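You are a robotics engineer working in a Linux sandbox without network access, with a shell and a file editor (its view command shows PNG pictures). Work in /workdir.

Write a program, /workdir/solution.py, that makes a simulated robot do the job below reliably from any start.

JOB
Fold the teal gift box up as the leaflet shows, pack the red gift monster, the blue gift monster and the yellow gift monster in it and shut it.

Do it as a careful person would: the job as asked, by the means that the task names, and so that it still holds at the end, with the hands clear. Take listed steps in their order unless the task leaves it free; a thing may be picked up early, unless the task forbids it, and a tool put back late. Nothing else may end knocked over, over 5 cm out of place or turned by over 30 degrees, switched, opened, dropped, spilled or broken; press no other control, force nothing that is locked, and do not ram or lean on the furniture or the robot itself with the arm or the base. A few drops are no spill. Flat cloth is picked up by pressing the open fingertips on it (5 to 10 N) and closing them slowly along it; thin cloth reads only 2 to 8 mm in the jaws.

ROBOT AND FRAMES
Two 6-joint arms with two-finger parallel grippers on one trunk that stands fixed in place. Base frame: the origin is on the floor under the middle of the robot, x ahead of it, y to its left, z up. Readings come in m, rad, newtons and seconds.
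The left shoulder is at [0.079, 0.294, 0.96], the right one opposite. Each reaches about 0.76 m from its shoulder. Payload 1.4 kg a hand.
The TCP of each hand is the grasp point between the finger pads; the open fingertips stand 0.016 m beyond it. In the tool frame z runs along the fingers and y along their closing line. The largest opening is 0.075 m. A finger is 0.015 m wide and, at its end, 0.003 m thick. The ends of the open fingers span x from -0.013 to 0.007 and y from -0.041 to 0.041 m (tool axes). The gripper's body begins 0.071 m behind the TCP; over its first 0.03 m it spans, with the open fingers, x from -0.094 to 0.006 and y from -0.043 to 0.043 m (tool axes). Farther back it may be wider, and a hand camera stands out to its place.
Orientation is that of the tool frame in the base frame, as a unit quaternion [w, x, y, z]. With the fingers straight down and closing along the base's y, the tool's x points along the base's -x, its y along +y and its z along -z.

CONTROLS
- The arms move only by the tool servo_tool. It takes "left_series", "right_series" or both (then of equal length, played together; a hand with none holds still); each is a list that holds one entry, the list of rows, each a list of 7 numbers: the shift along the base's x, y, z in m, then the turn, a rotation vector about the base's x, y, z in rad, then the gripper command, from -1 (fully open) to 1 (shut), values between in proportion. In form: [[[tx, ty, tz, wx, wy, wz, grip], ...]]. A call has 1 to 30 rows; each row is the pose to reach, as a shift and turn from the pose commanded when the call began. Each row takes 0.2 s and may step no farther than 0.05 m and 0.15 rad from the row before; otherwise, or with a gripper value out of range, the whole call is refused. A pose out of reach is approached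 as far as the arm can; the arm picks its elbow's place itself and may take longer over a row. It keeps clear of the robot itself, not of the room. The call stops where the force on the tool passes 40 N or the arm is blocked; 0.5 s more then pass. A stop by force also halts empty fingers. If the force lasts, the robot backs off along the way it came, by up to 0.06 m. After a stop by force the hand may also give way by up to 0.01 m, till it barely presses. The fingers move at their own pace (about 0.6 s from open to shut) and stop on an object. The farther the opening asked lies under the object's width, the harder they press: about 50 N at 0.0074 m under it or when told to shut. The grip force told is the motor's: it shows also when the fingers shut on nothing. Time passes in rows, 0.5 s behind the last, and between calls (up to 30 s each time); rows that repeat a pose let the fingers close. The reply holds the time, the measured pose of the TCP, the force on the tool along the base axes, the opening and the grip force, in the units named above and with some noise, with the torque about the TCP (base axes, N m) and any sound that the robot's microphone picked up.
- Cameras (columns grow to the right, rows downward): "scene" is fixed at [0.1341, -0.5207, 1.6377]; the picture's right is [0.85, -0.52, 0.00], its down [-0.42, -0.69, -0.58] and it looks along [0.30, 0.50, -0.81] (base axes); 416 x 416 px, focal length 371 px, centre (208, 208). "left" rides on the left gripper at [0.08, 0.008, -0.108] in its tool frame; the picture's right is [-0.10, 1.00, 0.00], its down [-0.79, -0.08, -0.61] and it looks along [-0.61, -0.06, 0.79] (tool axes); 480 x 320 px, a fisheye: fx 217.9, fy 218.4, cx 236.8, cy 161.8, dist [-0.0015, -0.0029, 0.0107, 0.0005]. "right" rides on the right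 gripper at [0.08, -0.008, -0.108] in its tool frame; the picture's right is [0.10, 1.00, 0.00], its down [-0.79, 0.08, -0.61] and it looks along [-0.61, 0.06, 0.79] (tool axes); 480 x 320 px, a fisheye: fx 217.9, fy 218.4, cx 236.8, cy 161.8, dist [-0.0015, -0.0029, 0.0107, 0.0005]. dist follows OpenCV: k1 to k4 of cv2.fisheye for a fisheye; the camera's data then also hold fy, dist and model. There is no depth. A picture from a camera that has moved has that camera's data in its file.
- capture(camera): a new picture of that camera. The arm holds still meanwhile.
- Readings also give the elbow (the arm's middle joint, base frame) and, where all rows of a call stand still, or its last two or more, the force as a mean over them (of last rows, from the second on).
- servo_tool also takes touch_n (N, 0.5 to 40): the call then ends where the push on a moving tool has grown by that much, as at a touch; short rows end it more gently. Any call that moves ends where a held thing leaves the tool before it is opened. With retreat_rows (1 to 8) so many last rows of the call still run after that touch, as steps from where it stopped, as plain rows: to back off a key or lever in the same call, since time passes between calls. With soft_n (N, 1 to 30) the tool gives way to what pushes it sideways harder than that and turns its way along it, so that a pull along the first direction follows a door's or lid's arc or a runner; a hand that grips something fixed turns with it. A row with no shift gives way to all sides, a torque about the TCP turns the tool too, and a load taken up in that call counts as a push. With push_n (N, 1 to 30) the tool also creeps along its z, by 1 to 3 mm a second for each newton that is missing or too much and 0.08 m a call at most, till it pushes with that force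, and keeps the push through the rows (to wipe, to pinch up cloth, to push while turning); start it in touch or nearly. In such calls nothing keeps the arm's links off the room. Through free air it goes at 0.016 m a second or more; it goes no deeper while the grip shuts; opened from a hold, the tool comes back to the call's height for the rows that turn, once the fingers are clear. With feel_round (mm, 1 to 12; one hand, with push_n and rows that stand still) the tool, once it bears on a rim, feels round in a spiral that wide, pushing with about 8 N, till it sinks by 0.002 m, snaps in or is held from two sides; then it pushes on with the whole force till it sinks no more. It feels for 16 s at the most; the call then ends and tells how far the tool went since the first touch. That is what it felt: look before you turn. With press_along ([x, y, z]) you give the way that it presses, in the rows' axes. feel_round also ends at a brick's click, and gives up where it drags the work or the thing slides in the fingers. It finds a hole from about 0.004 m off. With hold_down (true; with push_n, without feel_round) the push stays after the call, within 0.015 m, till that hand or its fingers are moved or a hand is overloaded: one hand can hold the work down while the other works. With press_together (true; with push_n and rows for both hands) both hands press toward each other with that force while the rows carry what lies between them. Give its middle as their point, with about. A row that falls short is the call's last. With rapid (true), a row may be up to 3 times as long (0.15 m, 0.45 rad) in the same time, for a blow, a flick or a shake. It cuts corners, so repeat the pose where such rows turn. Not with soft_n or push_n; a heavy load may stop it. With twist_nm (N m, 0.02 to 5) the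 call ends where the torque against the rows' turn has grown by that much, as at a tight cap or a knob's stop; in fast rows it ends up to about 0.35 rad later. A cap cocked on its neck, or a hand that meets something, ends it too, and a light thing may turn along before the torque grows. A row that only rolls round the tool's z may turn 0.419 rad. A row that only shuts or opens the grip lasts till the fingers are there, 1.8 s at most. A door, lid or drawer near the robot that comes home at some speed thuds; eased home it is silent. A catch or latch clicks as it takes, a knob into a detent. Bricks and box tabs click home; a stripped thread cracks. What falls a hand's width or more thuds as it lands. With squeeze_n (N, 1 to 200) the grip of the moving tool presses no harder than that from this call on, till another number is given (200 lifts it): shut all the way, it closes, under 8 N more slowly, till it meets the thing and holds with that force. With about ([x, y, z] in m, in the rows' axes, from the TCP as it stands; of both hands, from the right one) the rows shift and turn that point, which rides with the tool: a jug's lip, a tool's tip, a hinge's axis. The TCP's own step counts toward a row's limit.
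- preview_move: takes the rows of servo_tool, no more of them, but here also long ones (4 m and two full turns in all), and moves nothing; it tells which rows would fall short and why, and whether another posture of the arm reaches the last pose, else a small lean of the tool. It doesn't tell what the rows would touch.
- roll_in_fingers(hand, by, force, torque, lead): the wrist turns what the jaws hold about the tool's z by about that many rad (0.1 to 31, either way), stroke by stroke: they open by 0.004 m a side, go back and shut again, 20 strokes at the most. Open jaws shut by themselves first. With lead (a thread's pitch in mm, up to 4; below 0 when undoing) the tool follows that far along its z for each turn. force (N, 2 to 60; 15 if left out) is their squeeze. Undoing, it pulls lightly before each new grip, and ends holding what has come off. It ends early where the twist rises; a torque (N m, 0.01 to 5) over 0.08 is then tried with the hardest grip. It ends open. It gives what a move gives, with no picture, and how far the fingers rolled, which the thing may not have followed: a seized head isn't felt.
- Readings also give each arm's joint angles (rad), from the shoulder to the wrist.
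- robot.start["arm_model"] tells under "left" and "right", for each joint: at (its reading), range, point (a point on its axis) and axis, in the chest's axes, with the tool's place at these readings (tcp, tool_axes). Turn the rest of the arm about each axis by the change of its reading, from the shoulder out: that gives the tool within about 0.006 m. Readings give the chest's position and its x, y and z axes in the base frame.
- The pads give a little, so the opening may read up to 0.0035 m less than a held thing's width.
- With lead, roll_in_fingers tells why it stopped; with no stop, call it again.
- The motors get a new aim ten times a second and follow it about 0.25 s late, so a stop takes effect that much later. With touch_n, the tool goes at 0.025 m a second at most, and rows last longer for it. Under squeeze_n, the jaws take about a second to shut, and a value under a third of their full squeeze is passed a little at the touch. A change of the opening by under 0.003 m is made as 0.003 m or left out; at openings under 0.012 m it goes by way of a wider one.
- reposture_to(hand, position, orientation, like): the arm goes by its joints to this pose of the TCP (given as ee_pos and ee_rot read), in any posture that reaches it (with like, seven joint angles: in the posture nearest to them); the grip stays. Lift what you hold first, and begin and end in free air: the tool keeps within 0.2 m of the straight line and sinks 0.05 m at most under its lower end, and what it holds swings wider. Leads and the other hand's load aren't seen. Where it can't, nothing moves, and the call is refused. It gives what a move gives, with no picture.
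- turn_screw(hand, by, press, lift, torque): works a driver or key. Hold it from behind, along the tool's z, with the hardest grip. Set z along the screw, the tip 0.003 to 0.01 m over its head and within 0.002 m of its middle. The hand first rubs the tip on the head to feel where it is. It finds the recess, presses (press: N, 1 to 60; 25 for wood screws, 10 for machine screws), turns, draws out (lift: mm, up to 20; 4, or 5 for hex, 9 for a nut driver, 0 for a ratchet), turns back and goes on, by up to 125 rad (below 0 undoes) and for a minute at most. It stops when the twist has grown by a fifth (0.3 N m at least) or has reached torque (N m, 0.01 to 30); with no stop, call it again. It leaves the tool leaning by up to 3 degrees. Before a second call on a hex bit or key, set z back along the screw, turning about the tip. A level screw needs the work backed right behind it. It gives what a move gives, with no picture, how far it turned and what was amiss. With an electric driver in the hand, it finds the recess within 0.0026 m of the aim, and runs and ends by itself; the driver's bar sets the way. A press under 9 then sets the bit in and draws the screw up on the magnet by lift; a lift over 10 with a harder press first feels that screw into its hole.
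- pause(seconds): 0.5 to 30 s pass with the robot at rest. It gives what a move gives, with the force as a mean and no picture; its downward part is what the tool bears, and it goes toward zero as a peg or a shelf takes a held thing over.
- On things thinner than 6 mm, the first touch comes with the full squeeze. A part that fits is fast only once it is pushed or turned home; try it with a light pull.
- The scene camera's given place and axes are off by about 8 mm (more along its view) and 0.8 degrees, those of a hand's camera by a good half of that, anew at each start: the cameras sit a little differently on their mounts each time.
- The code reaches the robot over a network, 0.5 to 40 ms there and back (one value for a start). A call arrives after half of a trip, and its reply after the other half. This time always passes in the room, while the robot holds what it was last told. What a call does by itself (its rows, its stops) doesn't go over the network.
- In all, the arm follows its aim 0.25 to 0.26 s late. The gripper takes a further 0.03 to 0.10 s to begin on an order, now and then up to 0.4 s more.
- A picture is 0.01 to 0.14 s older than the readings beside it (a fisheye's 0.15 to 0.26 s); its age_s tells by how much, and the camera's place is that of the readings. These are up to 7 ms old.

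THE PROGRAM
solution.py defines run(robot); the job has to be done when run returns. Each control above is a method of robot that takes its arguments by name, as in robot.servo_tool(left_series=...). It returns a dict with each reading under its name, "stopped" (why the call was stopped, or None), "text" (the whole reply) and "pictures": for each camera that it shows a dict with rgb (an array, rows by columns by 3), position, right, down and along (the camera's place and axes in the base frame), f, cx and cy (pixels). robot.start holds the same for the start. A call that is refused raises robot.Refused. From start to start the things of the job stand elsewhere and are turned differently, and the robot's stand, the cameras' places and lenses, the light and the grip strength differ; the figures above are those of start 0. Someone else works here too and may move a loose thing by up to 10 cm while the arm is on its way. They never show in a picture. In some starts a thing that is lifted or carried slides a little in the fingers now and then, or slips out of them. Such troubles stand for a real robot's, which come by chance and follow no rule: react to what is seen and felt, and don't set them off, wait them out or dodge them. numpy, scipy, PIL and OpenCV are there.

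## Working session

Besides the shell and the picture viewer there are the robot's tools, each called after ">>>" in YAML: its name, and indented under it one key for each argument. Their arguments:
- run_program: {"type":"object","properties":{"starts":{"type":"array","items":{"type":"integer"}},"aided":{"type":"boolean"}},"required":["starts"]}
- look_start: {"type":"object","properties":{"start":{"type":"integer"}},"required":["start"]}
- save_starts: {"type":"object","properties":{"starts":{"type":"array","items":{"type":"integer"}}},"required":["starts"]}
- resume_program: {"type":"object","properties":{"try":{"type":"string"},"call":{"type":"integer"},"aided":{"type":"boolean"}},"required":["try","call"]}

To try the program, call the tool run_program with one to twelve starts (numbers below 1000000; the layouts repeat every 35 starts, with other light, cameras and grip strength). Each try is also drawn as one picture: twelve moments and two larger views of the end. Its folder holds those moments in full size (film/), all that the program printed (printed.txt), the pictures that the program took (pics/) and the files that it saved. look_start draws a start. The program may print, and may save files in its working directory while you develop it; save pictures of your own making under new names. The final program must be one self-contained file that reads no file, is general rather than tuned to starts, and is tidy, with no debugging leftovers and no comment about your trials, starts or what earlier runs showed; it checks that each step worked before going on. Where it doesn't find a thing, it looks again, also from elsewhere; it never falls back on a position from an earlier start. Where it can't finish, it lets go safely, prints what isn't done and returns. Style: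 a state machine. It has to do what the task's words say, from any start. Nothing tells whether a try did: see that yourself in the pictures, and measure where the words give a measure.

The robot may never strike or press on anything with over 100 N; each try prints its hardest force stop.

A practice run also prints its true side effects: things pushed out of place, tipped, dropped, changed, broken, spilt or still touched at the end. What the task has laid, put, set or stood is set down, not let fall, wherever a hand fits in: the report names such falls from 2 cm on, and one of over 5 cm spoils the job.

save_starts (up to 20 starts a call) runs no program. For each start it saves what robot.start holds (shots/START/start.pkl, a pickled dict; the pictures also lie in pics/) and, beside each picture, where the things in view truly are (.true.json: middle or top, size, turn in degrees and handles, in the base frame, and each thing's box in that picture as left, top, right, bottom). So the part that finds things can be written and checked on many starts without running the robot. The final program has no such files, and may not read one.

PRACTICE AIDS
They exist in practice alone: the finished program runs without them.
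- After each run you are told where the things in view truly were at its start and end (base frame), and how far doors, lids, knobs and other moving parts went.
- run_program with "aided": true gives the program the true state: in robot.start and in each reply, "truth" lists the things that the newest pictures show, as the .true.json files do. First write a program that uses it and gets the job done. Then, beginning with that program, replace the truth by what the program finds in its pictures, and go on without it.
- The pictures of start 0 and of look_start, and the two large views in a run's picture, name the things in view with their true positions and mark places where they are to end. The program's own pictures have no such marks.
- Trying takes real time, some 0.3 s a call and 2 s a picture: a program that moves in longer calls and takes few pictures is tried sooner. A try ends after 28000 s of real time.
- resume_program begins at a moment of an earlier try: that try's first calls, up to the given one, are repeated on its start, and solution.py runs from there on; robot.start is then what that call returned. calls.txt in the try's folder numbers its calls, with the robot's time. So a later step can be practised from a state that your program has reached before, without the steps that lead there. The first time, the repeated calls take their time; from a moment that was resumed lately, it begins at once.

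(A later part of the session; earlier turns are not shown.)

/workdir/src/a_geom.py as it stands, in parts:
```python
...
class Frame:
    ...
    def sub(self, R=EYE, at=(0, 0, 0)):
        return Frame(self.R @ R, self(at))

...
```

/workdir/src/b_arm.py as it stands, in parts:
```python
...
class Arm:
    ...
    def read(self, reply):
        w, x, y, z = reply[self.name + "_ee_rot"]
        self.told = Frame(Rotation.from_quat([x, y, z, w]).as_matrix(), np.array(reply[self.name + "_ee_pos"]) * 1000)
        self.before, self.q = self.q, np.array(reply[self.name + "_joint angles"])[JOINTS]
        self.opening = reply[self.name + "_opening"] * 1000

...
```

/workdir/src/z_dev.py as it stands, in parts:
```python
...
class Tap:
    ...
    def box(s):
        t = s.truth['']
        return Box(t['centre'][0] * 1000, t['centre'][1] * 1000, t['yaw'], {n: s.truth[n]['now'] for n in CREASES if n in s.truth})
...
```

>>> run_program:
  starts: [70,71,72,73,74,75,76,77,78,79,80,81]
  aided: true

```text
start 70: the program ran to its end; ended at 740 s after 408 calls; force stops 0; side effects: none; picture: runs/097_start70/film.png
truly, at the start (base frame, m): teal gift box middle [0.521, 0.232, 0.741], turned -28.0 degrees; gift monster middle [0.586, -0.062, 0.76], turned 111.0 degrees; teal gift box inside top [0.522, 0.233, 0.743], turned -28.0 degrees; gift monster middle [0.51, -0.091, 0.759], turned 111.0 degrees; gift monster middle [0.436, -0.12, 0.76], turned 111.0 degrees; teal gift box left front ear middle [0.374, 0.197, 0.741], turned to -0.0 degrees (shut 90.0, open 0.0); teal gift box left side middle [0.421, 0.285, 0.741], turned to 0.0 degrees (shut 90.0, open 0.0); teal gift box front wall middle [0.474, 0.145, 0.741], turned to -0.0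 degrees (shut 90.0, open 0.0); teal gift box wall top middle [0.461, 0.12, 0.741], turned to -0.0 degrees (shut 90.0, open 0.0); teal gift box inner wall middle [0.448, 0.096, 0.741], turned to -0.0 degrees (shut 90.0, open 0.0); teal gift box left back ear middle [0.467, 0.372, 0.741], turned to 0.0 degrees (shut 90.0, open 0.0); teal gift box back wall middle [0.567, 0.319, 0.741], turned to -0.0 degrees (shut 90.0, open 0.0); teal gift box right front ear middle [0.574, 0.09, 0.741], turned to -0.0 degrees (shut 90.0, open 0.0); teal gift box left lid wing middle [0.522, 0.453, 0.741], turned to 0.0 degrees (shut 90.0, open 0.0); teal gift box right side middle [0.621, 0.178, 0.741], turned to 0.0 degrees (shut 90.0, open 0.0); teal gift box lid middle [0.611, 0.402, 0.741], turned to 0.0 degrees (shut 90.0, open 0.0)
truly, at the end (base frame, m): teal gift box middle [0.364, 0.156, 0.742], turned -93.0 degrees; gift monster middle [0.585, -0.062, 0.76], turned 111.0 degrees; teal gift box inside top [0.366, 0.156, 0.743], turned -93.0 degrees; gift monster middle [0.509, -0.091, 0.759], turned 111.0 degrees; gift monster middle [0.435, -0.12, 0.76], turned 111.0 degrees; teal gift box right side middle [0.359, 0.068, 0.766], turned to 91.2 degrees (shut 90.0, open 0.0); teal gift box left side middle [0.369, 0.244, 0.766], turned to 91.6 degrees (shut 90.0, open 0.0); teal gift box right back ear middle [0.431, 0.091, 0.766], turned to 89.9 degrees (shut 90.0, open 0.0); teal gift box left back ear middle [0.438, 0.213, 0.765], turned to 89.0 degrees (shut 90.0, open 0.0); teal gift box wall top middle [0.293, 0.16, 0.791], turned to 82.0 degrees (shut 90.0, open 0.0); teal gift box inner wall middle [0.297, 0.16, 0.767], turned to 97.1 degrees (shut 90.0, open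 0.0); teal gift box front wall middle [0.29, 0.16, 0.766], turned to 89.5 degrees (shut 90.0, open 0.0); teal gift box back wall middle [0.463, 0.151, 0.742], turned to -0.1 degrees (shut 90.0, open 0.0); teal gift box left lid wing middle [0.564, 0.229, 0.76], turned to 93.5 degrees (shut 90.0, open 0.0); gift tray middle [0.51, -0.091, 0.745], turned 111.0 degrees; teal gift box right lid wing middle [0.553, 0.042, 0.742], turned to 1.1 degrees (shut 90.0, open 0.0)
truly, parts that move: teal gift box left front ear turns from 90 (shut) to 0 (open) degrees: -0 at the start, -78.9 to 172 on the way, 89.6 at the end; teal gift box left side turns from 90 (shut) to 0 (open) degrees: 0 at the start, -0.1 to 161.4 on the way, 91.6 at the end; teal gift box front wall turns from 90 (shut) to 0 (open) degrees: -0 at the start, -0.1 to 91 on the way, 89.5 at the end; teal gift box wall top turns from 90 (shut) to 0 (open) degrees: -0 at the start, -0 to 97.5 on the way, 82 at the end; teal gift box inner wall turns from 90 (shut) to 0 (open) degrees: -0 at the start, -0 to 108.1 on the way, 97.1 at the end; teal gift box left back ear turns from 90 (shut) to 0 (open) degrees: 0 at the start, -78.8 to 172.1 on the way, 89 at the end; teal gift box back wall turns from 90 (shut) to 0 (open) degrees: -0 at the start, -2.1 to 2.5 on the way, -0.1 at the end; teal gift box right front ear turns from 90 (shut) to 0 (open) degrees: -0 at the start, -27.9 to 172 on the way, 89.6 at the end

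start 71: the program ran to its end; ended at 738 s after 459 calls; force stops 0; side effects: none; picture: runs/097_start71/film.png
truly, at the start (base frame, m): teal gift box middle [0.364, 0.164, 0.741], turned -69.0 degrees; gift monster middle [0.279, -0.219, 0.76], turned -54.0 degrees; teal gift box inside top [0.366, 0.165, 0.743], turned -69.0 degrees; gift monster middle [0.344, -0.171, 0.759], turned -54.0 degrees; gift monster middle [0.409, -0.123, 0.76], turned -54.0 degrees; gift tray middle [0.344, -0.171, 0.745], turned -54.0 degrees; teal gift box front wall middle [0.272, 0.128, 0.741], turned to -0.0 degrees (shut 90.0, open 0.0); teal gift box wall top middle [0.246, 0.118, 0.741], turned to -0.0 degrees (shut 90.0, open 0.0); teal gift box inner wall middle [0.221, 0.108, 0.741], turned to -0.0 degrees (shut 90.0, open 0.0); teal gift box right front ear middle [0.313, 0.022, 0.741], turned to -0.0 degrees (shut 90.0, open 0.0); teal gift box right side middle [0.406, 0.058, 0.741], turned to 0.0 degrees (shut 90.0, open 0.0); teal gift box left front ear middle [0.23, 0.233, 0.741], turned to -0.0 degrees (shut 90.0, open 0.0); teal gift box left side middle [0.323, 0.27, 0.741], turned to 0.0 degrees (shut 90.0, open 0.0); teal gift box back wall middle [0.456, 0.2, 0.741], turned to -0.0 degrees (shut 90.0, open 0.0); teal gift box right back ear middle [0.497, 0.094, 0.741], turned to 0.0 degrees (shut 90.0, open 0.0); teal gift box left back ear middle [0.414, 0.305, 0.741], turned to 0.0 degrees (shut 90.0, open 0.0)
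truly, at the end (base frame, m): teal gift box wall top middle [0.43, -0.039, 0.791], turned to 84.2 degrees (shut 90.0, open 0.0); teal gift box front wall middle [0.43, -0.042, 0.766], turned to 89.5 degrees (shut 90.0, open 0.0); teal gift box inner wall middle [0.431, -0.035, 0.767], turned to 95.1 degrees (shut 90.0, open 0.0); teal gift box back wall middle [0.439, 0.107, 0.766], turned to 87.6 degrees (shut 90.0, open 0.0); teal gift box lid middle [0.435, 0.039, 0.787], turned to 95.1 degrees (shut 90.0, open 0.0); gift tray middle [0.344, -0.171, 0.745], turned -54.0 degrees; teal gift box left side middle [0.346, 0.037, 0.766], turned to 91.5 degrees (shut 90.0, open 0.0); teal gift box left lid wing middle [0.352, 0.042, 0.768], turned to 94.0 degrees (shut 90.0, open 0.0); teal gift box right side middle [0.523, 0.027, 0.766], turned to 91.6 degrees (shut 90.0, open 0.0); gift box leaflet middle [0.829, 0.203, 0.873], turned -80.0 degrees
truly, parts that move: teal gift box front wall turns from 90 (shut) to 0 (open) degrees: -0 at the start, -0 to 90.7 on the way, 89.5 at the end; teal gift box wall top turns from 90 (shut) to 0 (open) degrees: -0 at the start, -0 to 98.7 on the way, 84.2 at the end; teal gift box inner wall turns from 90 (shut) to 0 (open) degrees: -0 at the start, -0 to 109.7 on the way, 95.1 at the end; teal gift box right front ear turns from 90 (shut) to 0 (open) degrees: -0 at the start, -77.6 to 172 on the way, 89.6 at the end; teal gift box right side turns from 90 (shut) to 0 (open) degrees: 0 at the start, -0.1 to 160.6 on the way, 91.6 at the end; teal gift box left front ear turns from 90 (shut) to 0 (open) degrees: -0 at the start, -77.9 to 172 on the way, 89.6 at the end; teal gift box left side turns from 90 (shut) to 0 (open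) degrees: 0 at the start, -2 to 160.7 on the way, 91.5 at the end; teal gift box back wall turns from 90 (shut) to 0 (open) degrees: -0 at the start, -1.8 to 90.5 on the way, 87.6 at the end

start 72: the program ran to its end; ended at 736 s after 479 calls; force stops 0; side effects: none; picture: runs/097_start72/film.png
truly, at the start (base frame, m): teal gift box middle [0.359, 0.087, 0.741], turned 20.0 degrees; gift monster middle [0.224, -0.223, 0.76], turned -69.0 degrees; teal gift box inside top [0.358, 0.089, 0.743], turned 20.0 degrees; gift monster middle [0.3, -0.194, 0.759], turned -69.0 degrees; gift monster middle [0.374, -0.164, 0.76], turned -69.0 degrees; gift tray middle [0.299, -0.194, 0.745], turned -69.0 degrees; teal gift box left side middle [0.252, 0.047, 0.741], turned to 0.0 degrees (shut 90.0, open 0.0); teal gift box left back ear middle [0.218, 0.139, 0.741], turned to 0.0 degrees (shut 90.0, open 0.0); teal gift box left front ear middle [0.287, -0.046, 0.741], turned to -0.0 degrees (shut 90.0, open 0.0); teal gift box back wall middle [0.324, 0.18, 0.741], turned to -0.0 degrees (shut 90.0, open 0.0); teal gift box front wall middle [0.393, -0.006, 0.741], turned to -0.0 degrees (shut 90.0, open 0.0); teal gift box inner wall middle [0.413, -0.057, 0.741], turned to -0.0 degrees (shut 90.0, open 0.0); teal gift box wall top middle [0.403, -0.032, 0.741], turned to -0.0 degrees (shut 90.0, open 0.0); teal gift box left lid wing middle [0.194, 0.234, 0.741], turned to 0.0 degrees (shut 90.0, open 0.0); teal gift box lid middle [0.291, 0.267, 0.741], turned to 0.0 degrees (shut 90.0, open 0.0); teal gift box right side middle [0.465, 0.127, 0.741], turned to 0.0 degrees (shut 90.0, open 0.0)
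truly, at the end (base frame, m): teal gift box wall top middle [0.404, -0.023, 0.791], turned to 85.4 degrees (shut 90.0, open 0.0); teal gift box back wall middle [0.406, 0.123, 0.766], turned to 87.5 degrees (shut 90.0, open 0.0); teal gift box front wall middle [0.404, -0.026, 0.766], turned to 89.4 degrees (shut 90.0, open 0.0); teal gift box inner wall middle [0.404, -0.019, 0.767], turned to 93.7 degrees (shut 90.0, open 0.0); teal gift box lid flap middle [0.404, -0.015, 0.766], turned to 85.5 degrees (shut 90.0, open 0.0); teal gift box lid middle [0.405, 0.055, 0.788], turned to 94.2 degrees (shut 90.0, open 0.0); teal gift box left lid wing middle [0.322, 0.054, 0.77], turned to 94.3 degrees (shut 90.0, open 0.0); teal gift box left side middle [0.316, 0.049, 0.766], turned to 91.5 degrees (shut 90.0, open 0.0); gift tray middle [0.299, -0.194, 0.745], turned -69.0 degrees; teal gift box right side middle [0.493, 0.047, 0.766], turned to 91.4 degrees (shut 90.0, open 0.0)
truly, parts that move: teal gift box left side turns from 90 (shut) to 0 (open) degrees: 0 at the start, -2.9 to 161.3 on the way, 91.5 at the end; teal gift box left back ear turns from 90 (shut) to 0 (open) degrees: 0 at the start, -78.9 to 172.1 on the way, 89.5 at the end; teal gift box left front ear turns from 90 (shut) to 0 (open) degrees: -0 at the start, -78.9 to 172 on the way, 89.6 at the end; teal gift box back wall turns from 90 (shut) to 0 (open) degrees: -0 at the start, -2.6 to 90.5 on the way, 87.5 at the end; teal gift box front wall turns from 90 (shut) to 0 (open) degrees: -0 at the start, -0 to 90.6 on the way, 89.4 at the end; teal gift box inner wall turns from 90 (shut) to 0 (open) degrees: -0 at the start, -0 to 108.8 on the way, 93.7 at the end; teal gift box wall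 top turns from 90 (shut) to 0 (open) degrees: -0 at the start, -0 to 97.9 on the way, 85.4 at the end; teal gift box left lid wing turns from 90 (shut) to 0 (open) degrees: 0 at the start, 0 to 172 on the way, 94.3 at the end

start 73: the program ran to its end; ended at 674 s after 432 calls; force stops 0; side effects: none; picture: runs/097_start73/film.png
truly, at the start (base frame, m): teal gift box middle [0.519, 0.165, 0.741], turned 4.0 degrees; gift monster middle [0.462, -0.144, 0.76], turned -133.0 degrees; teal gift box inside top [0.519, 0.167, 0.743], turned 4.0 degrees; gift monster middle [0.52, -0.2, 0.759], turned -133.0 degrees; gift monster middle [0.579, -0.254, 0.76], turned -133.0 degrees; teal gift box left side middle [0.405, 0.157, 0.741], turned to 0.0 degrees (shut 90.0, open 0.0); teal gift box left back ear middle [0.398, 0.255, 0.741], turned to 0.0 degrees (shut 90.0, open 0.0); teal gift box left front ear middle [0.413, 0.057, 0.741], turned to -0.0 degrees (shut 90.0, open 0.0); teal gift box back wall middle [0.512, 0.264, 0.741], turned to -0.0 degrees (shut 90.0, open 0.0); teal gift box left lid wing middle [0.402, 0.353, 0.741], turned to 0.0 degrees (shut 90.0, open 0.0); teal gift box front wall middle [0.526, 0.067, 0.741], turned to -0.0 degrees (shut 90.0, open 0.0); teal gift box wall top middle [0.528, 0.039, 0.741], turned to -0.0 degrees (shut 90.0, open 0.0); teal gift box inner wall middle [0.53, 0.012, 0.741], turned to -0.0 degrees (shut 90.0, open 0.0); teal gift box lid middle [0.505, 0.357, 0.741], turned to 0.0 degrees (shut 90.0, open 0.0); teal gift box right side middle [0.632, 0.174, 0.741], turned to 0.0 degrees (shut 90.0, open 0.0); teal gift box right back ear middle [0.625, 0.272, 0.741], turned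 to 0.0 degrees (shut 90.0, open 0.0)
truly, at the end (base frame, m): teal gift box wall top middle [0.452, -0.04, 0.791], turned to 83.4 degrees (shut 90.0, open 0.0); teal gift box back wall middle [0.453, 0.106, 0.766], turned to 87.6 degrees (shut 90.0, open 0.0); teal gift box front wall middle [0.452, -0.044, 0.766], turned to 89.5 degrees (shut 90.0, open 0.0); teal gift box inner wall middle [0.452, -0.037, 0.767], turned to 95.9 degrees (shut 90.0, open 0.0); teal gift box lid middle [0.453, 0.038, 0.787], turned to 95.1 degrees (shut 90.0, open 0.0); teal gift box left side middle [0.364, 0.031, 0.766], turned to 89.8 degrees (shut 90.0, open 0.0); teal gift box left lid wing middle [0.369, 0.036, 0.768], turned to 94.1 degrees (shut 90.0, open 0.0); gift tray middle [0.52, -0.199, 0.745], turned -133.0 degrees; teal gift box right side middle [0.541, 0.03, 0.766], turned to 91.5 degrees (shut 90.0, open 0.0)
truly, parts that move: teal gift box left side turns from 90 (shut) to 0 (open) degrees: 0 at the start, -1.1 to 161 on the way, 89.8 at the end; teal gift box left back ear turns from 90 (shut) to 0 (open) degrees: 0 at the start, -78.7 to 172 on the way, 89.4 at the end; teal gift box left front ear turns from 90 (shut) to 0 (open) degrees: -0 at the start, -78.7 to 172 on the way, 89.6 at the end; teal gift box back wall turns from 90 (shut) to 0 (open) degrees: -0 at the start, -2.6 to 90.5 on the way, 87.6 at the end; teal gift box left lid wing turns from 90 (shut) to 0 (open) degrees: 0 at the start, 0 to 172 on the way, 94.1 at the end; teal gift box front wall turns from 90 (shut) to 0 (open) degrees: -0 at the start, -0 to 91.3 on the way, 89.5 at the end; teal gift box wall top turns from 90 (shut) to 0 (open) degrees: -0 at the start, -0 to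 94.1 on the way, 83.4 at the end; teal gift box inner wall turns from 90 (shut) to 0 (open) degrees: -0 at the start, -0 to 110 on the way, 95.9 at the end

start 74: the program ran to its end; ended at 723 s after 464 calls; force stops 0; side effects: none; picture: runs/097_start74/film.png
truly, at the start (base frame, m): teal gift box middle [0.492, 0.143, 0.741], turned 66.0 degrees; gift monster middle [0.477, -0.218, 0.76], turned 57.0 degrees; teal gift box inside top [0.49, 0.144, 0.743], turned 66.0 degrees; gift monster middle [0.409, -0.175, 0.759], turned 57.0 degrees; gift monster middle [0.342, -0.132, 0.76], turned 57.0 degrees; teal gift box left lid wing middle [0.271, 0.13, 0.741], turned to 0.0 degrees (shut 90.0, open 0.0); teal gift box left back ear middle [0.356, 0.08, 0.741], turned to 0.0 degrees (shut 90.0, open 0.0); gift tray middle [0.41, -0.175, 0.745], turned 57.0 degrees; teal gift box lid middle [0.317, 0.223, 0.741], turned to 0.0 degrees (shut 90.0, open 0.0); teal gift box back wall middle [0.402, 0.184, 0.741], turned to -0.0 degrees (shut 90.0, open 0.0); teal gift box lid flap middle [0.236, 0.259, 0.741], turned to 0.0 degrees (shut 90.0, open 0.0); teal gift box left side middle [0.445, 0.04, 0.741], turned to 0.0 degrees (shut 90.0, open 0.0); teal gift box right lid wing middle [0.356, 0.318, 0.741], turned to 0.0 degrees (shut 90.0, open 0.0); teal gift box right back ear middle [0.449, 0.287, 0.741], turned to 0.0 degrees (shut 90.0, open 0.0); teal gift box left front ear middle [0.536, -0.001, 0.741], turned to -0.0 degrees (shut 90.0, open 0.0); teal gift box right side middle [0.539, 0.247, 0.741], turned to 0.0 degrees (shut 90.0, open 0.0)
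truly, at the end (base frame, m): teal gift box wall top middle [0.397, 0.001, 0.791], turned to 84.7 degrees (shut 90.0, open 0.0); teal gift box front wall middle [0.396, -0.002, 0.766], turned to 89.4 degrees (shut 90.0, open 0.0); teal gift box inner wall middle [0.398, 0.005, 0.767], turned to 94.5 degrees (shut 90.0, open 0.0); teal gift box back wall middle [0.422, 0.145, 0.766], turned to 87.6 degrees (shut 90.0, open 0.0); teal gift box lid middle [0.411, 0.078, 0.788], turned to 94.5 degrees (shut 90.0, open 0.0); teal gift box left lid wing middle [0.329, 0.09, 0.769], turned to 94.9 degrees (shut 90.0, open 0.0); teal gift box left side middle [0.322, 0.087, 0.766], turned to 91.4 degrees (shut 90.0, open 0.0); gift tray middle [0.41, -0.175, 0.745], turned 57.0 degrees; teal gift box right side middle [0.496, 0.056, 0.766], turned to 91.5 degrees (shut 90.0, open 0.0)
truly, parts that move: teal gift box left lid wing turns from 90 (shut) to 0 (open) degrees: 0 at the start, -0.1 to 172 on the way, 94.9 at the end; teal gift box left back ear turns from 90 (shut) to 0 (open) degrees: 0 at the start, -78.9 to 172.1 on the way, 89.5 at the end; teal gift box lid turns from 90 (shut) to 0 (open) degrees: 0 at the start, -0.3 to 95 on the way, 94.5 at the end; teal gift box back wall turns from 90 (shut) to 0 (open) degrees: -0 at the start, -1.9 to 90.5 on the way, 87.6 at the end; teal gift box lid flap turns from 90 (shut) to 0 (open) degrees: 0 at the start, 0 to 119.7 on the way, 85.3 at the end; teal gift box left side turns from 90 (shut) to 0 (open) degrees: 0 at the start, -2.9 to 161.3 on the way, 91.4 at the end; teal gift box right lid wing turns from 90 (shut) to 0 (open) degrees: 0 at the start, -0.2 to 172 on the way, 93.9 at the end; teal gift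 box right back ear turns from 90 (shut) to 0 (open) degrees: 0 at the start, -73.7 to 172 on the way, 89.5 at the end

start 75: the program ran to its end; ended at 760 s after 478 calls; force stops 0; side effects: none; picture: runs/097_start75/film.png
truly, at the start (base frame, m): teal gift box middle [0.458, 0.249, 0.741], turned -19.0 degrees; gift monster middle [0.516, -0.106, 0.76], turned 81.0 degrees; teal gift box inside top [0.459, 0.251, 0.743], turned -19.0 degrees; gift monster middle [0.436, -0.093, 0.759], turned 81.0 degrees; gift monster middle [0.357, -0.08, 0.76], turned 81.0 degrees; teal gift box left side middle [0.351, 0.286, 0.741], turned to 0.0 degrees (shut 90.0, open 0.0); teal gift box left front ear middle [0.319, 0.191, 0.741], turned to -0.0 degrees (shut 90.0, open 0.0); teal gift box front wall middle [0.426, 0.156, 0.741], turned to -0.0 degrees (shut 90.0, open 0.0); teal gift box wall top middle [0.417, 0.129, 0.741], turned to -0.0 degrees (shut 90.0, open 0.0); teal gift box left back ear middle [0.383, 0.379, 0.741], turned to 0.0 degrees (shut 90.0, open 0.0); teal gift box inner wall middle [0.409, 0.103, 0.741], turned to -0.0 degrees (shut 90.0, open 0.0); teal gift box back wall middle [0.49, 0.343, 0.741], turned to -0.0 degrees (shut 90.0, open 0.0); teal gift box right side middle [0.566, 0.213, 0.741], turned to 0.0 degrees (shut 90.0, open 0.0); teal gift box right front ear middle [0.534, 0.118, 0.741], turned to -0.0 degrees (shut 90.0, open 0.0); teal gift box left lid wing middle [0.424, 0.467, 0.741], turned to 0.0 degrees (shut 90.0, open 0.0); teal gift box right back ear middle [0.597, 0.306, 0.741], turned to 0.0 degrees (shut 90.0, open 0.0)
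truly, at the end (base frame, m): teal gift box wall top middle [0.43, 0.007, 0.791], turned to 83.5 degrees (shut 90.0, open 0.0); teal gift box front wall middle [0.429, 0.004, 0.766], turned to 89.5 degrees (shut 90.0, open 0.0); teal gift box inner wall middle [0.431, 0.011, 0.767], turned to 95.6 degrees (shut 90.0, open 0.0); teal gift box back wall middle [0.455, 0.151, 0.766], turned to 87.6 degrees (shut 90.0, open 0.0); gift tray middle [0.437, -0.093, 0.745], turned 81.0 degrees; teal gift box lid middle [0.443, 0.084, 0.787], turned to 95.1 degrees (shut 90.0, open 0.0); teal gift box left lid wing middle [0.361, 0.096, 0.769], turned to 94.6 degrees (shut 90.0, open 0.0); teal gift box left side middle [0.354, 0.092, 0.766], turned to 89.7 degrees (shut 90.0, open 0.0); teal gift box right side middle [0.529, 0.062, 0.766], turned to 91.6 degrees (shut 90.0, open 0.0)
truly, parts that move: teal gift box left side turns from 90 (shut) to 0 (open) degrees: 0 at the start, -2.8 to 161 on the way, 89.7 at the end; teal gift box left front ear turns from 90 (shut) to 0 (open) degrees: -0 at the start, -78.8 to 172 on the way, 89.6 at the end; teal gift box front wall turns from 90 (shut) to 0 (open) degrees: -0 at the start, -0 to 90.6 on the way, 89.5 at the end; teal gift box wall top turns from 90 (shut) to 0 (open) degrees: -0 at the start, -0 to 98.4 on the way, 83.5 at the end; teal gift box left back ear turns from 90 (shut) to 0 (open) degrees: 0 at the start, -78.8 to 172.1 on the way, 89.8 at the end; teal gift box inner wall turns from 90 (shut) to 0 (open) degrees: -0 at the start, -0 to 109.7 on the way, 95.6 at the end; teal gift box back wall turns from 90 (shut) to 0 (open) degrees: -0 at the start, -2.5 to 90.5 on the way, 87.6 at the end; teal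 gift box right side turns from 90 (shut) to 0 (open) degrees: 0 at the start, -0.1 to 159.7 on the way, 91.6 at the end

start 76: the program ran to its end; ended at 663 s after 429 calls; force stops 0; side effects: none; picture: runs/097_start76/film.png
truly, at the start (base frame, m): teal gift box middle [0.508, 0.072, 0.741], turned -35.0 degrees; gift monster middle [0.544, -0.208, 0.76], turned 69.0 degrees; teal gift box inside top [0.509, 0.073, 0.743], turned -35.0 degrees; gift monster middle [0.468, -0.18, 0.759], turned 69.0 degrees; gift monster middle [0.393, -0.152, 0.76], turned 69.0 degrees; teal gift box left front ear middle [0.357, 0.054, 0.741], turned to -0.0 degrees (shut 90.0, open 0.0); teal gift box left side middle [0.414, 0.136, 0.741], turned to 0.0 degrees (shut 90.0, open 0.0); gift tray middle [0.469, -0.18, 0.745], turned 69.0 degrees; teal gift box inner wall middle [0.42, -0.055, 0.741], turned to -0.0 degrees (shut 90.0, open 0.0); teal gift box wall top middle [0.436, -0.033, 0.741], turned to -0.0 degrees (shut 90.0, open 0.0); teal gift box front wall middle [0.452, -0.01, 0.741], turned to -0.0 degrees (shut 90.0, open 0.0); teal gift box left back ear middle [0.47, 0.217, 0.741], turned to 0.0 degrees (shut 90.0, open 0.0); teal gift box right front ear middle [0.544, -0.075, 0.741], turned to -0.0 degrees (shut 90.0, open 0.0); teal gift box back wall middle [0.564, 0.153, 0.741], turned to -0.0 degrees (shut 90.0, open 0.0); teal gift box left lid wing middle [0.534, 0.291, 0.741], turned to 0.0 degrees (shut 90.0, open 0.0); teal gift box right side middle [0.601, 0.007, 0.741], turned to 0.0 degrees (shut 90.0, open 0.0)
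truly, at the end (base frame, m): teal gift box wall top middle [0.383, -0.018, 0.791], turned to 85.0 degrees (shut 90.0, open 0.0); teal gift box front wall middle [0.382, -0.021, 0.766], turned to 89.4 degrees (shut 90.0, open 0.0); teal gift box inner wall middle [0.384, -0.014, 0.767], turned to 94.1 degrees (shut 90.0, open 0.0); teal gift box back wall middle [0.419, 0.123, 0.766], turned to 87.6 degrees (shut 90.0, open 0.0); teal gift box lid middle [0.402, 0.057, 0.787], turned to 95.1 degrees (shut 90.0, open 0.0); teal gift box left lid wing middle [0.322, 0.076, 0.769], turned to 95.6 degrees (shut 90.0, open 0.0); teal gift box left side middle [0.315, 0.073, 0.766], turned to 91.5 degrees (shut 90.0, open 0.0); gift tray middle [0.469, -0.18, 0.745], turned 69.0 degrees; teal gift box right side middle [0.486, 0.028, 0.766], turned to 91.5 degrees (shut 90.0, open 0.0)
truly, parts that move: teal gift box left front ear turns from 90 (shut) to 0 (open) degrees: -0 at the start, -78.9 to 172 on the way, 89.6 at the end; teal gift box left side turns from 90 (shut) to 0 (open) degrees: 0 at the start, -2.8 to 161.2 on the way, 91.5 at the end; teal gift box inner wall turns from 90 (shut) to 0 (open) degrees: -0 at the start, -0 to 109.4 on the way, 94.1 at the end; teal gift box wall top turns from 90 (shut) to 0 (open) degrees: -0 at the start, -0 to 98.3 on the way, 85 at the end; teal gift box front wall turns from 90 (shut) to 0 (open) degrees: -0 at the start, -0 to 90.7 on the way, 89.4 at the end; teal gift box left back ear turns from 90 (shut) to 0 (open) degrees: 0 at the start, -78.9 to 172.1 on the way, 89.5 at the end; teal gift box right front ear turns from 90 (shut) to 0 (open) degrees: -0 at the start, -76.5 to 172 on the way, 89.6 at the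 end; teal gift box back wall turns from 90 (shut) to 0 (open) degrees: -0 at the start, -2.3 to 90.5 on the way, 87.6 at the end

start 77: the program ran to its end; ended at 794 s after 473 calls; force stops 0; side effects: none; picture: runs/097_start77/film.png
truly, at the start (base frame, m): teal gift box middle [0.507, 0.162, 0.741], turned 2.0 degrees; gift monster middle [0.514, -0.096, 0.76], turned 177.0 degrees; teal gift box inside top [0.507, 0.163, 0.743], turned 2.0 degrees; gift monster middle [0.509, -0.177, 0.759], turned 177.0 degrees; gift monster middle [0.505, -0.257, 0.76], turned 177.0 degrees; teal gift box left front ear middle [0.397, 0.058, 0.741], turned to -0.0 degrees (shut 90.0, open 0.0); teal gift box left side middle [0.393, 0.158, 0.741], turned to 0.0 degrees (shut 90.0, open 0.0); gift tray middle [0.51, -0.176, 0.745], turned 177.0 degrees; teal gift box left back ear middle [0.39, 0.256, 0.741], turned to 0.0 degrees (shut 90.0, open 0.0); teal gift box front wall middle [0.51, 0.063, 0.741], turned to -0.0 degrees (shut 90.0, open 0.0); teal gift box wall top middle [0.511, 0.035, 0.741], turned to -0.0 degrees (shut 90.0, open 0.0); teal gift box inner wall middle [0.512, 0.008, 0.741], turned to -0.0 degrees (shut 90.0, open 0.0); teal gift box back wall middle [0.503, 0.26, 0.741], turned to -0.0 degrees (shut 90.0, open 0.0); teal gift box left lid wing middle [0.397, 0.353, 0.741], turned to 0.0 degrees (shut 90.0, open 0.0); teal gift box lid middle [0.5, 0.354, 0.741], turned to 0.0 degrees (shut 90.0, open 0.0); teal gift box right front ear middle [0.624, 0.066, 0.741], turned to -0.0 degrees (shut 90.0, open 0.0)
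truly, at the end (base frame, m): teal gift box wall top middle [0.438, -0.025, 0.791], turned to 82.8 degrees (shut 90.0, open 0.0); teal gift box front wall middle [0.438, -0.028, 0.766], turned to 89.5 degrees (shut 90.0, open 0.0); teal gift box inner wall middle [0.438, -0.021, 0.767], turned to 96.6 degrees (shut 90.0, open 0.0); teal gift box back wall middle [0.436, 0.121, 0.766], turned to 87.6 degrees (shut 90.0, open 0.0); teal gift box lid middle [0.437, 0.053, 0.787], turned to 95.1 degrees (shut 90.0, open 0.0); teal gift box left side middle [0.349, 0.045, 0.766], turned to 91.4 degrees (shut 90.0, open 0.0); teal gift box left lid wing middle [0.354, 0.05, 0.769], turned to 94.8 degrees (shut 90.0, open 0.0); gift tray middle [0.51, -0.176, 0.745], turned 177.0 degrees; teal gift box right side middle [0.525, 0.047, 0.766], turned to 91.5 degrees (shut 90.0, open 0.0)
truly, parts that move: teal gift box left front ear turns from 90 (shut) to 0 (open) degrees: -0 at the start, -78.3 to 172.1 on the way, 89.6 at the end; teal gift box left side turns from 90 (shut) to 0 (open) degrees: 0 at the start, -2.8 to 160.9 on the way, 91.4 at the end; teal gift box left back ear turns from 90 (shut) to 0 (open) degrees: 0 at the start, -78.3 to 172.1 on the way, 89.5 at the end; teal gift box front wall turns from 90 (shut) to 0 (open) degrees: -0 at the start, -0 to 90.6 on the way, 89.5 at the end; teal gift box wall top turns from 90 (shut) to 0 (open) degrees: -0 at the start, -0.1 to 98.1 on the way, 82.8 at the end; teal gift box inner wall turns from 90 (shut) to 0 (open) degrees: -0 at the start, -0 to 110.1 on the way, 96.6 at the end; teal gift box back wall turns from 90 (shut) to 0 (open) degrees: -0 at the start, -2.5 to 90.5 on the way, 87.6 at the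 end; teal gift box left lid wing turns from 90 (shut) to 0 (open) degrees: 0 at the start, -0.1 to 172 on the way, 94.8 at the end

start 78: the program ran to its end; ended at 705 s after 453 calls; force stops 0; side effects: none; picture: runs/097_start78/film.png
truly, at the start (base frame, m): teal gift box middle [0.476, 0.222, 0.741], turned -35.0 degrees; gift monster middle [0.55, -0.143, 0.76], turned 78.0 degrees; teal gift box inside top [0.477, 0.223, 0.743], turned -35.0 degrees; gift monster middle [0.471, -0.126, 0.759], turned 78.0 degrees; gift monster middle [0.393, -0.109, 0.76], turned 78.0 degrees; teal gift box left front ear middle [0.326, 0.204, 0.741], turned to -0.0 degrees (shut 90.0, open 0.0); teal gift box inner wall middle [0.389, 0.095, 0.741], turned to -0.0 degrees (shut 90.0, open 0.0); teal gift box wall top middle [0.405, 0.117, 0.741], turned to -0.0 degrees (shut 90.0, open 0.0); teal gift box front wall middle [0.42, 0.14, 0.741], turned to -0.0 degrees (shut 90.0, open 0.0); teal gift box left side middle [0.383, 0.286, 0.741], turned to 0.0 degrees (shut 90.0, open 0.0); gift tray middle [0.472, -0.126, 0.745], turned 78.0 degrees; teal gift box right front ear middle [0.513, 0.075, 0.741], turned to -0.0 degrees (shut 90.0, open 0.0); teal gift box left back ear middle [0.439, 0.367, 0.741], turned to 0.0 degrees (shut 90.0, open 0.0); teal gift box right side middle [0.57, 0.157, 0.741], turned to 0.0 degrees (shut 90.0, open 0.0); teal gift box back wall middle [0.532, 0.303, 0.741], turned to -0.0 degrees (shut 90.0, open 0.0); teal gift box right back ear middle [0.626, 0.238, 0.741], turned to 0.0 degrees (shut 90.0, open 0.0)
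truly, at the end (base frame, m): teal gift box wall top middle [0.41, -0.009, 0.791], turned to 83.6 degrees (shut 90.0, open 0.0); teal gift box front wall middle [0.409, -0.012, 0.766], turned to 89.5 degrees (shut 90.0, open 0.0); teal gift box inner wall middle [0.41, -0.005, 0.767], turned to 95.5 degrees (shut 90.0, open 0.0); teal gift box left back ear middle [0.373, 0.141, 0.766], turned to 89.7 degrees (shut 90.0, open 0.0); teal gift box back wall middle [0.435, 0.135, 0.766], turned to 87.6 degrees (shut 90.0, open 0.0); teal gift box lid middle [0.423, 0.068, 0.788], turned to 94.7 degrees (shut 90.0, open 0.0); teal gift box left lid wing middle [0.341, 0.08, 0.769], turned to 94.5 degrees (shut 90.0, open 0.0); gift tray middle [0.472, -0.126, 0.745], turned 78.0 degrees; teal gift box left side middle [0.334, 0.076, 0.766], turned to 89.7 degrees (shut 90.0, open 0.0); teal gift box right side middle [0.509, 0.046, 0.766], turned to 91.5 degrees (shut 90.0, open 0.0); orange jumper middle [0.663, -0.387, 0.769], its own corners (two of the hem, then the upper outer ends) [[0.769, -0.394, 0.744], [0.565, -0.458, 0.743], [0.609, -0.398, 0.743], [0.66, -0.336, 0.743]], the middle of its top edge [0.694, -0.442, 0.741], 17% lying open
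truly, parts that move: teal gift box left front ear turns from 90 (shut) to 0 (open) degrees: -0 at the start, -78.9 to 172 on the way, 89.6 at the end; teal gift box inner wall turns from 90 (shut) to 0 (open) degrees: -0 at the start, -0 to 110.1 on the way, 95.5 at the end; teal gift box wall top turns from 90 (shut) to 0 (open) degrees: -0 at the start, -0 to 97.3 on the way, 83.6 at the end; teal gift box front wall turns from 90 (shut) to 0 (open) degrees: -0 at the start, -0 to 90.6 on the way, 89.5 at the end; teal gift box left side turns from 90 (shut) to 0 (open) degrees: 0 at the start, -2.9 to 161.4 on the way, 89.7 at the end; teal gift box right front ear turns from 90 (shut) to 0 (open) degrees: -0 at the start, -76 to 172 on the way, 89.6 at the end; teal gift box left back ear turns from 90 (shut) to 0 (open) degrees: 0 at the start, -78.9 to 172.1 on the way, 89.7 at the end; teal gift box right side turns from 90 (shut) to 0 (open) degrees: 0 at the start, -0.1 to 160.1 on the way, 91.5 at the end

start 79: the program ran to its end; ended at 720 s after 461 calls; force stops 0; side effects: none; picture: runs/097_start79/film.png
truly, at the start (base frame, m): teal gift box middle [0.388, 0.173, 0.741], turned -97.0 degrees; gift monster middle [0.296, -0.203, 0.76], turned 25.0 degrees; teal gift box inside top [0.39, 0.173, 0.743], turned -97.0 degrees; gift monster middle [0.261, -0.129, 0.759], turned 25.0 degrees; gift monster middle [0.226, -0.057, 0.76], turned 25.0 degrees; gift tray middle [0.261, -0.13, 0.745], turned 25.0 degrees; teal gift box front wall middle [0.29, 0.185, 0.741], turned to -0.0 degrees (shut 90.0, open 0.0); teal gift box wall top middle [0.262, 0.188, 0.741], turned to -0.0 degrees (shut 90.0, open 0.0); teal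 gift box left side middle [0.402, 0.286, 0.741], turned to 0.0 degrees (shut 90.0, open 0.0); teal gift box inner wall middle [0.235, 0.191, 0.741], turned to 0.0 degrees (shut 90.0, open 0.0); teal gift box left front ear middle [0.302, 0.298, 0.741], turned to -0.0 degrees (shut 90.0, open 0.0); teal gift box right side middle [0.375, 0.06, 0.741], turned to 0.0 degrees (shut 90.0, open 0.0); teal gift box right front ear middle [0.275, 0.072, 0.741], turned to -0.0 degrees (shut 90.0, open 0.0); teal gift box back wall middle [0.486, 0.161, 0.741], turned to -0.0 degrees (shut 90.0, open 0.0); teal gift box left back ear middle [0.499, 0.274, 0.741], turned to 0.0 degrees (shut 90.0, open 0.0); teal gift box right back ear middle [0.472, 0.049, 0.741], turned to 0.0 degrees (shut 90.0, open 0.0)
truly, at the end (base frame, m): teal gift box wall top middle [0.418, -0.02, 0.791], turned to 84.7 degrees (shut 90.0, open 0.0); teal gift box front wall middle [0.418, -0.023, 0.766], turned to 89.5 degrees (shut 90.0, open 0.0); teal gift box inner wall middle [0.418, -0.016, 0.767], turned to 94.7 degrees (shut 90.0, open 0.0); teal gift box back wall middle [0.422, 0.126, 0.766], turned to 87.6 degrees (shut 90.0, open 0.0); teal gift box lid middle [0.42, 0.058, 0.787], turned to 95.1 degrees (shut 90.0, open 0.0); teal gift box left side middle [0.332, 0.053, 0.766], turned to 91.5 degrees (shut 90.0, open 0.0); teal gift box left lid wing middle [0.338, 0.058, 0.769], turned to 95.8 degrees (shut 90.0, open 0.0); gift tray middle [0.261, -0.13, 0.745], turned 25.0 degrees; teal gift box right side middle [0.509, 0.049, 0.766], turned to 91.6 degrees (shut 90.0, open 0.0); gift box leaflet middle [0.804, 0.181, 0.873], turned -86.0 degrees; orange jumper middle [0.563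, -0.437, 0.769], its own corners (two of the hem, then the upper outer ends) [[0.669, -0.444, 0.744], [0.465, -0.507, 0.743], [0.509, -0.448, 0.743], [0.56, -0.386, 0.743]], the middle of its top edge [0.594, -0.491, 0.741], 17% lying open
truly, parts that move: teal gift box front wall turns from 90 (shut) to 0 (open) degrees: -0 at the start, -0 to 90.6 on the way, 89.5 at the end; teal gift box wall top turns from 90 (shut) to 0 (open) degrees: -0 at the start, -0 to 97.6 on the way, 84.7 at the end; teal gift box left side turns from 90 (shut) to 0 (open) degrees: 0 at the start, 0 to 161.1 on the way, 91.5 at the end; teal gift box inner wall turns from 90 (shut) to 0 (open) degrees: 0 at the start, 0 to 109.2 on the way, 94.7 at the end; teal gift box left front ear turns from 90 (shut) to 0 (open) degrees: -0 at the start, -78.9 to 172 on the way, 89.6 at the end; teal gift box right side turns from 90 (shut) to 0 (open) degrees: 0 at the start, -0.1 to 160.9 on the way, 91.6 at the end; teal gift box right front ear turns from 90 (shut) to 0 (open) degrees: -0 at the start, -78.5 to 172 on the way, 89.6 at the end; teal gift box back wall turns from 90 (shut) to 0 (open) degrees: -0 at the start, -1.9 to 90.5 on the way, 87.6 at the end

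start 80: the program ran to its end; ended at 727 s after 485 calls; force stops 0; side effects: none; picture: runs/097_start80/film.png
truly, at the start (base frame, m): teal gift box middle [0.414, 0.123, 0.741], turned -71.0 degrees; gift monster middle [0.399, -0.228, 0.76], turned -77.0 degrees; teal gift box inside top [0.415, 0.123, 0.743], turned -71.0 degrees; gift monster middle [0.479, -0.21, 0.759], turned -77.0 degrees; gift monster middle [0.556, -0.192, 0.76], turned -77.0 degrees; teal gift box inner wall middle [0.268, 0.072, 0.741], turned to 0.0 degrees (shut 90.0, open 0.0); teal gift box wall top middle [0.294, 0.081, 0.741], turned to -0.0 degrees (shut 90.0, open 0.0); teal gift box front wall middle [0.32, 0.09, 0.741], turned to -0.0 degrees (shut 90.0, open 0.0); teal gift box right front ear middle [0.357, -0.017, 0.741], turned to -0.0 degrees (shut 90.0, open 0.0); teal gift box left front ear middle [0.282, 0.197, 0.741], turned to -0.0 degrees (shut 90.0, open 0.0); teal gift box right side middle [0.451, 0.015, 0.741], turned to 0.0 degrees (shut 90.0, open 0.0); teal gift box left side middle [0.376, 0.23, 0.741], turned to 0.0 degrees (shut 90.0, open 0.0); teal gift box back wall middle [0.507, 0.155, 0.741], turned to -0.0 degrees (shut 90.0, open 0.0); teal gift box right back ear middle [0.544, 0.048, 0.741], turned to 0.0 degrees (shut 90.0, open 0.0); teal gift box left back ear middle [0.469, 0.262, 0.741], turned to 0.0 degrees (shut 90.0, open 0.0); gift tray middle [0.478, -0.21, 0.745], turned -77.0 degrees
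truly, at the end (base frame, m): teal gift box wall top middle [0.395, -0.005, 0.791], turned to 84.6 degrees (shut 90.0, open 0.0); teal gift box front wall middle [0.394, -0.009, 0.766], turned to 89.4 degrees (shut 90.0, open 0.0); teal gift box inner wall middle [0.396, -0.002, 0.767], turned to 94.5 degrees (shut 90.0, open 0.0); teal gift box back wall middle [0.42, 0.139, 0.766], turned to 87.6 degrees (shut 90.0, open 0.0); teal gift box lid middle [0.408, 0.071, 0.787], turned to 95.0 degrees (shut 90.0, open 0.0); teal gift box left lid wing middle [0.326, 0.083, 0.769], turned to 95.6 degrees (shut 90.0, open 0.0); teal gift box left side middle [0.32, 0.08, 0.766], turned to 90.9 degrees (shut 90.0, open 0.0); teal gift box right side middle [0.494, 0.05, 0.766], turned to 91.6 degrees (shut 90.0, open 0.0); gift tray middle [0.478, -0.21, 0.745], turned -77.0 degrees
truly, parts that move: teal gift box inner wall turns from 90 (shut) to 0 (open) degrees: 0 at the start, 0 to 110.8 on the way, 94.5 at the end; teal gift box wall top turns from 90 (shut) to 0 (open) degrees: -0 at the start, -0 to 97.8 on the way, 84.6 at the end; teal gift box front wall turns from 90 (shut) to 0 (open) degrees: -0 at the start, -0 to 90.6 on the way, 89.4 at the end; teal gift box right front ear turns from 90 (shut) to 0 (open) degrees: -0 at the start, -75.6 to 172 on the way, 89.6 at the end; teal gift box left front ear turns from 90 (shut) to 0 (open) degrees: -0 at the start, -78.9 to 172 on the way, 89.6 at the end; teal gift box right side turns from 90 (shut) to 0 (open) degrees: 0 at the start, -0.1 to 160 on the way, 91.6 at the end; teal gift box left side turns from 90 (shut) to 0 (open) degrees: 0 at the start, -2.8 to 161.3 on the way, 90.9 at the end; teal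 gift box back wall turns from 90 (shut) to 0 (open) degrees: -0 at the start, -1.9 to 90.5 on the way, 87.6 at the end

start 81: the program ran to its end; ended at 666 s after 439 calls; force stops 0; side effects: none; picture: runs/097_start81/film.png
truly, at the start (base frame, m): teal gift box middle [0.39, 0.139, 0.741], turned -80.0 degrees; gift monster middle [0.472, -0.268, 0.76], turned 26.0 degrees; teal gift box inside top [0.392, 0.139, 0.743], turned -80.0 degrees; gift monster middle [0.436, -0.195, 0.759], turned 26.0 degrees; gift monster middle [0.4, -0.124, 0.76], turned 26.0 degrees; teal gift box front wall middle [0.293, 0.121, 0.741], turned to -0.0 degrees (shut 90.0, open 0.0); teal gift box wall top middle [0.266, 0.116, 0.741], turned to -0.0 degrees (shut 90.0, open 0.0); teal gift box inner wall middle [0.239, 0.111, 0.741], turned to -0.0 degrees (shut 90.0, open 0.0); gift tray middle [0.436, -0.196, 0.745], turned 26.0 degrees; teal gift box right front ear middle [0.312, 0.009, 0.741], turned to -0.0 degrees (shut 90.0, open 0.0); teal gift box left front ear middle [0.272, 0.233, 0.741], turned to -0.0 degrees (shut 90.0, open 0.0); teal gift box right side middle [0.411, 0.027, 0.741], turned to 0.0 degrees (shut 90.0, open 0.0); teal gift box left side middle [0.37, 0.251, 0.741], turned to 0.0 degrees (shut 90.0, open 0.0); teal gift box back wall middle [0.487, 0.157, 0.741], turned to -0.0 degrees (shut 90.0, open 0.0); teal gift box right back ear middle [0.507, 0.045, 0.741], turned to 0.0 degrees (shut 90.0, open 0.0); teal gift box left back ear middle [0.467, 0.268, 0.741], turned to 0.0 degrees (shut 90.0, open 0.0)
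truly, at the end (base frame, m): teal gift box wall top middle [0.401, -0.004, 0.791], turned to 84.9 degrees (shut 90.0, open 0.0); teal gift box front wall middle [0.401, -0.007, 0.766], turned to 89.4 degrees (shut 90.0, open 0.0); teal gift box inner wall middle [0.402, 0.0, 0.767], turned to 94.3 degrees (shut 90.0, open 0.0); teal gift box back wall middle [0.425, 0.14, 0.766], turned to 87.6 degrees (shut 90.0, open 0.0); teal gift box lid middle [0.414, 0.073, 0.788], turned to 94.5 degrees (shut 90.0, open 0.0); teal gift box left lid wing middle [0.332, 0.085, 0.769], turned to 95.2 degrees (shut 90.0, open 0.0); teal gift box left side middle [0.326, 0.081, 0.766], turned to 91.1 degrees (shut 90.0, open 0.0); gift tray middle [0.436, -0.196, 0.745], turned 26.0 degrees; teal gift box right side middle [0.5, 0.051, 0.766], turned to 91.6 degrees (shut 90.0, open 0.0)
truly, parts that move: teal gift box front wall turns from 90 (shut) to 0 (open) degrees: -0 at the start, -0 to 91.3 on the way, 89.4 at the end; teal gift box wall top turns from 90 (shut) to 0 (open) degrees: -0 at the start, -0 to 97.8 on the way, 84.9 at the end; teal gift box inner wall turns from 90 (shut) to 0 (open) degrees: -0 at the start, -0 to 110 on the way, 94.3 at the end; teal gift box right front ear turns from 90 (shut) to 0 (open) degrees: -0 at the start, -76.8 to 172 on the way, 89.6 at the end; teal gift box left front ear turns from 90 (shut) to 0 (open) degrees: -0 at the start, -78.9 to 172 on the way, 89.6 at the end; teal gift box right side turns from 90 (shut) to 0 (open) degrees: 0 at the start, -0.1 to 160.4 on the way, 91.6 at the end; teal gift box left side turns from 90 (shut) to 0 (open) degrees: 0 at the start, -2.9 to 161.4 on the way, 91.1 at the end; teal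 gift box back wall turns from 90 (shut) to 0 (open) degrees: -0 at the start, -2.1 to 90.5 on the way, 87.6 at the end
```

```bash
cd /workdir; cat > x.sh <<'E'
#!/bin/sh
# only what is unusual in each run: halts, repeated states, the end
python3 - "$@" <<'P'
import sys,glob,re,collections
for d in sorted(glob.glob('/workdir/runs/'+sys.argv[1]+'*')):
    T=open(d+'/out.txt').read().split('\n'); seen=collections.Counter(); out=[]
    for l in T:
        m=re.match(r'== (.*) after call (\d+)',l)
        if m and not l.startswith('== END'):
            seen[m[1]]+=1
            if seen[m[1]]>1 and m[1] not in('push','drag') and not (m[1].startswith('press_side') and seen[m[1]]==2) or m[1] in('seat','press_lid'): out.append(f'{m[1]}@{m[2]}')
        if 'HALT' in l or 'Error' in l: out.append('['+re.sub(r'the move was cut short |the force on the tool passed its limit at|\(the readings.*|hand out of reach, approached as far as the arm can','',l.strip()[5:])[:90]+']')
        if l.startswith('== END'): out.append(re.sub(r"== | after call| real.*cpu| box.*?(?=BW)| LS=.*|[(',)]",' ',l))
    print(d[-8:],f"push{seen['push']} drag{seen['drag']}",*out)
P
E
chmod +x x.sh; ./x.sh 097
```

```text
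_start70 push3 drag12  END   drag     408 t=740.5 =217 box [364 156 742] -93 t0 FW=90 WT=82 IW=97 
_start71 push1 drag5 [433 the box is not as it was] shut@440  END   done     459 t=737.6 =87 BW=88 LID=95 LF=84 
_start72 push6 drag2  END   done     479 t=735.6 =53 BW=88 LID=94 LF=86 
_start73 push2 drag2 [382 the right hand cannot reach [484.  77. 855.]]  END   done     432 t=673.6 =41 BW=88 LID=95 LF=84 
_start74 push5 drag2  END   done     464 t=723.4 =51 BW=88 LID=94 LF=85? 
_start75 push2 drag5 [428 the yellow monster is not where it was] pack yellow@435  END   done     478 t=760.0 =69 BW=88 LID=95 LF=85 
_start76 push2 drag2  END   done     429 t=662.5 =38 BW=88 LID=95 LF=85 
_start77 push3 drag5  END   done     473 t=793.5 =106 BW=88 LID=95 LF=84 
_start78 push3 drag3  END   done     453 t=705.4 =44 BW=88 LID=95 LF=85 
_start79 push0 drag4 turn_ear right front@168 turn_ear right front@192  END   done     461 t=720.2 =63 BW=88 LID=95 LF=84 
_start80 push1 drag2 seat@246 front_wall@275  END   done     485 t=727.3 =41 BW=88 LID=95 LF=85 
_start81 push0 drag2 fold_ear right back@187 [389 the yellow monster is not where it was] pack yellow@396  END   done     439 t=666.1 =38 BW=88 LID=94 LF=85 
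```

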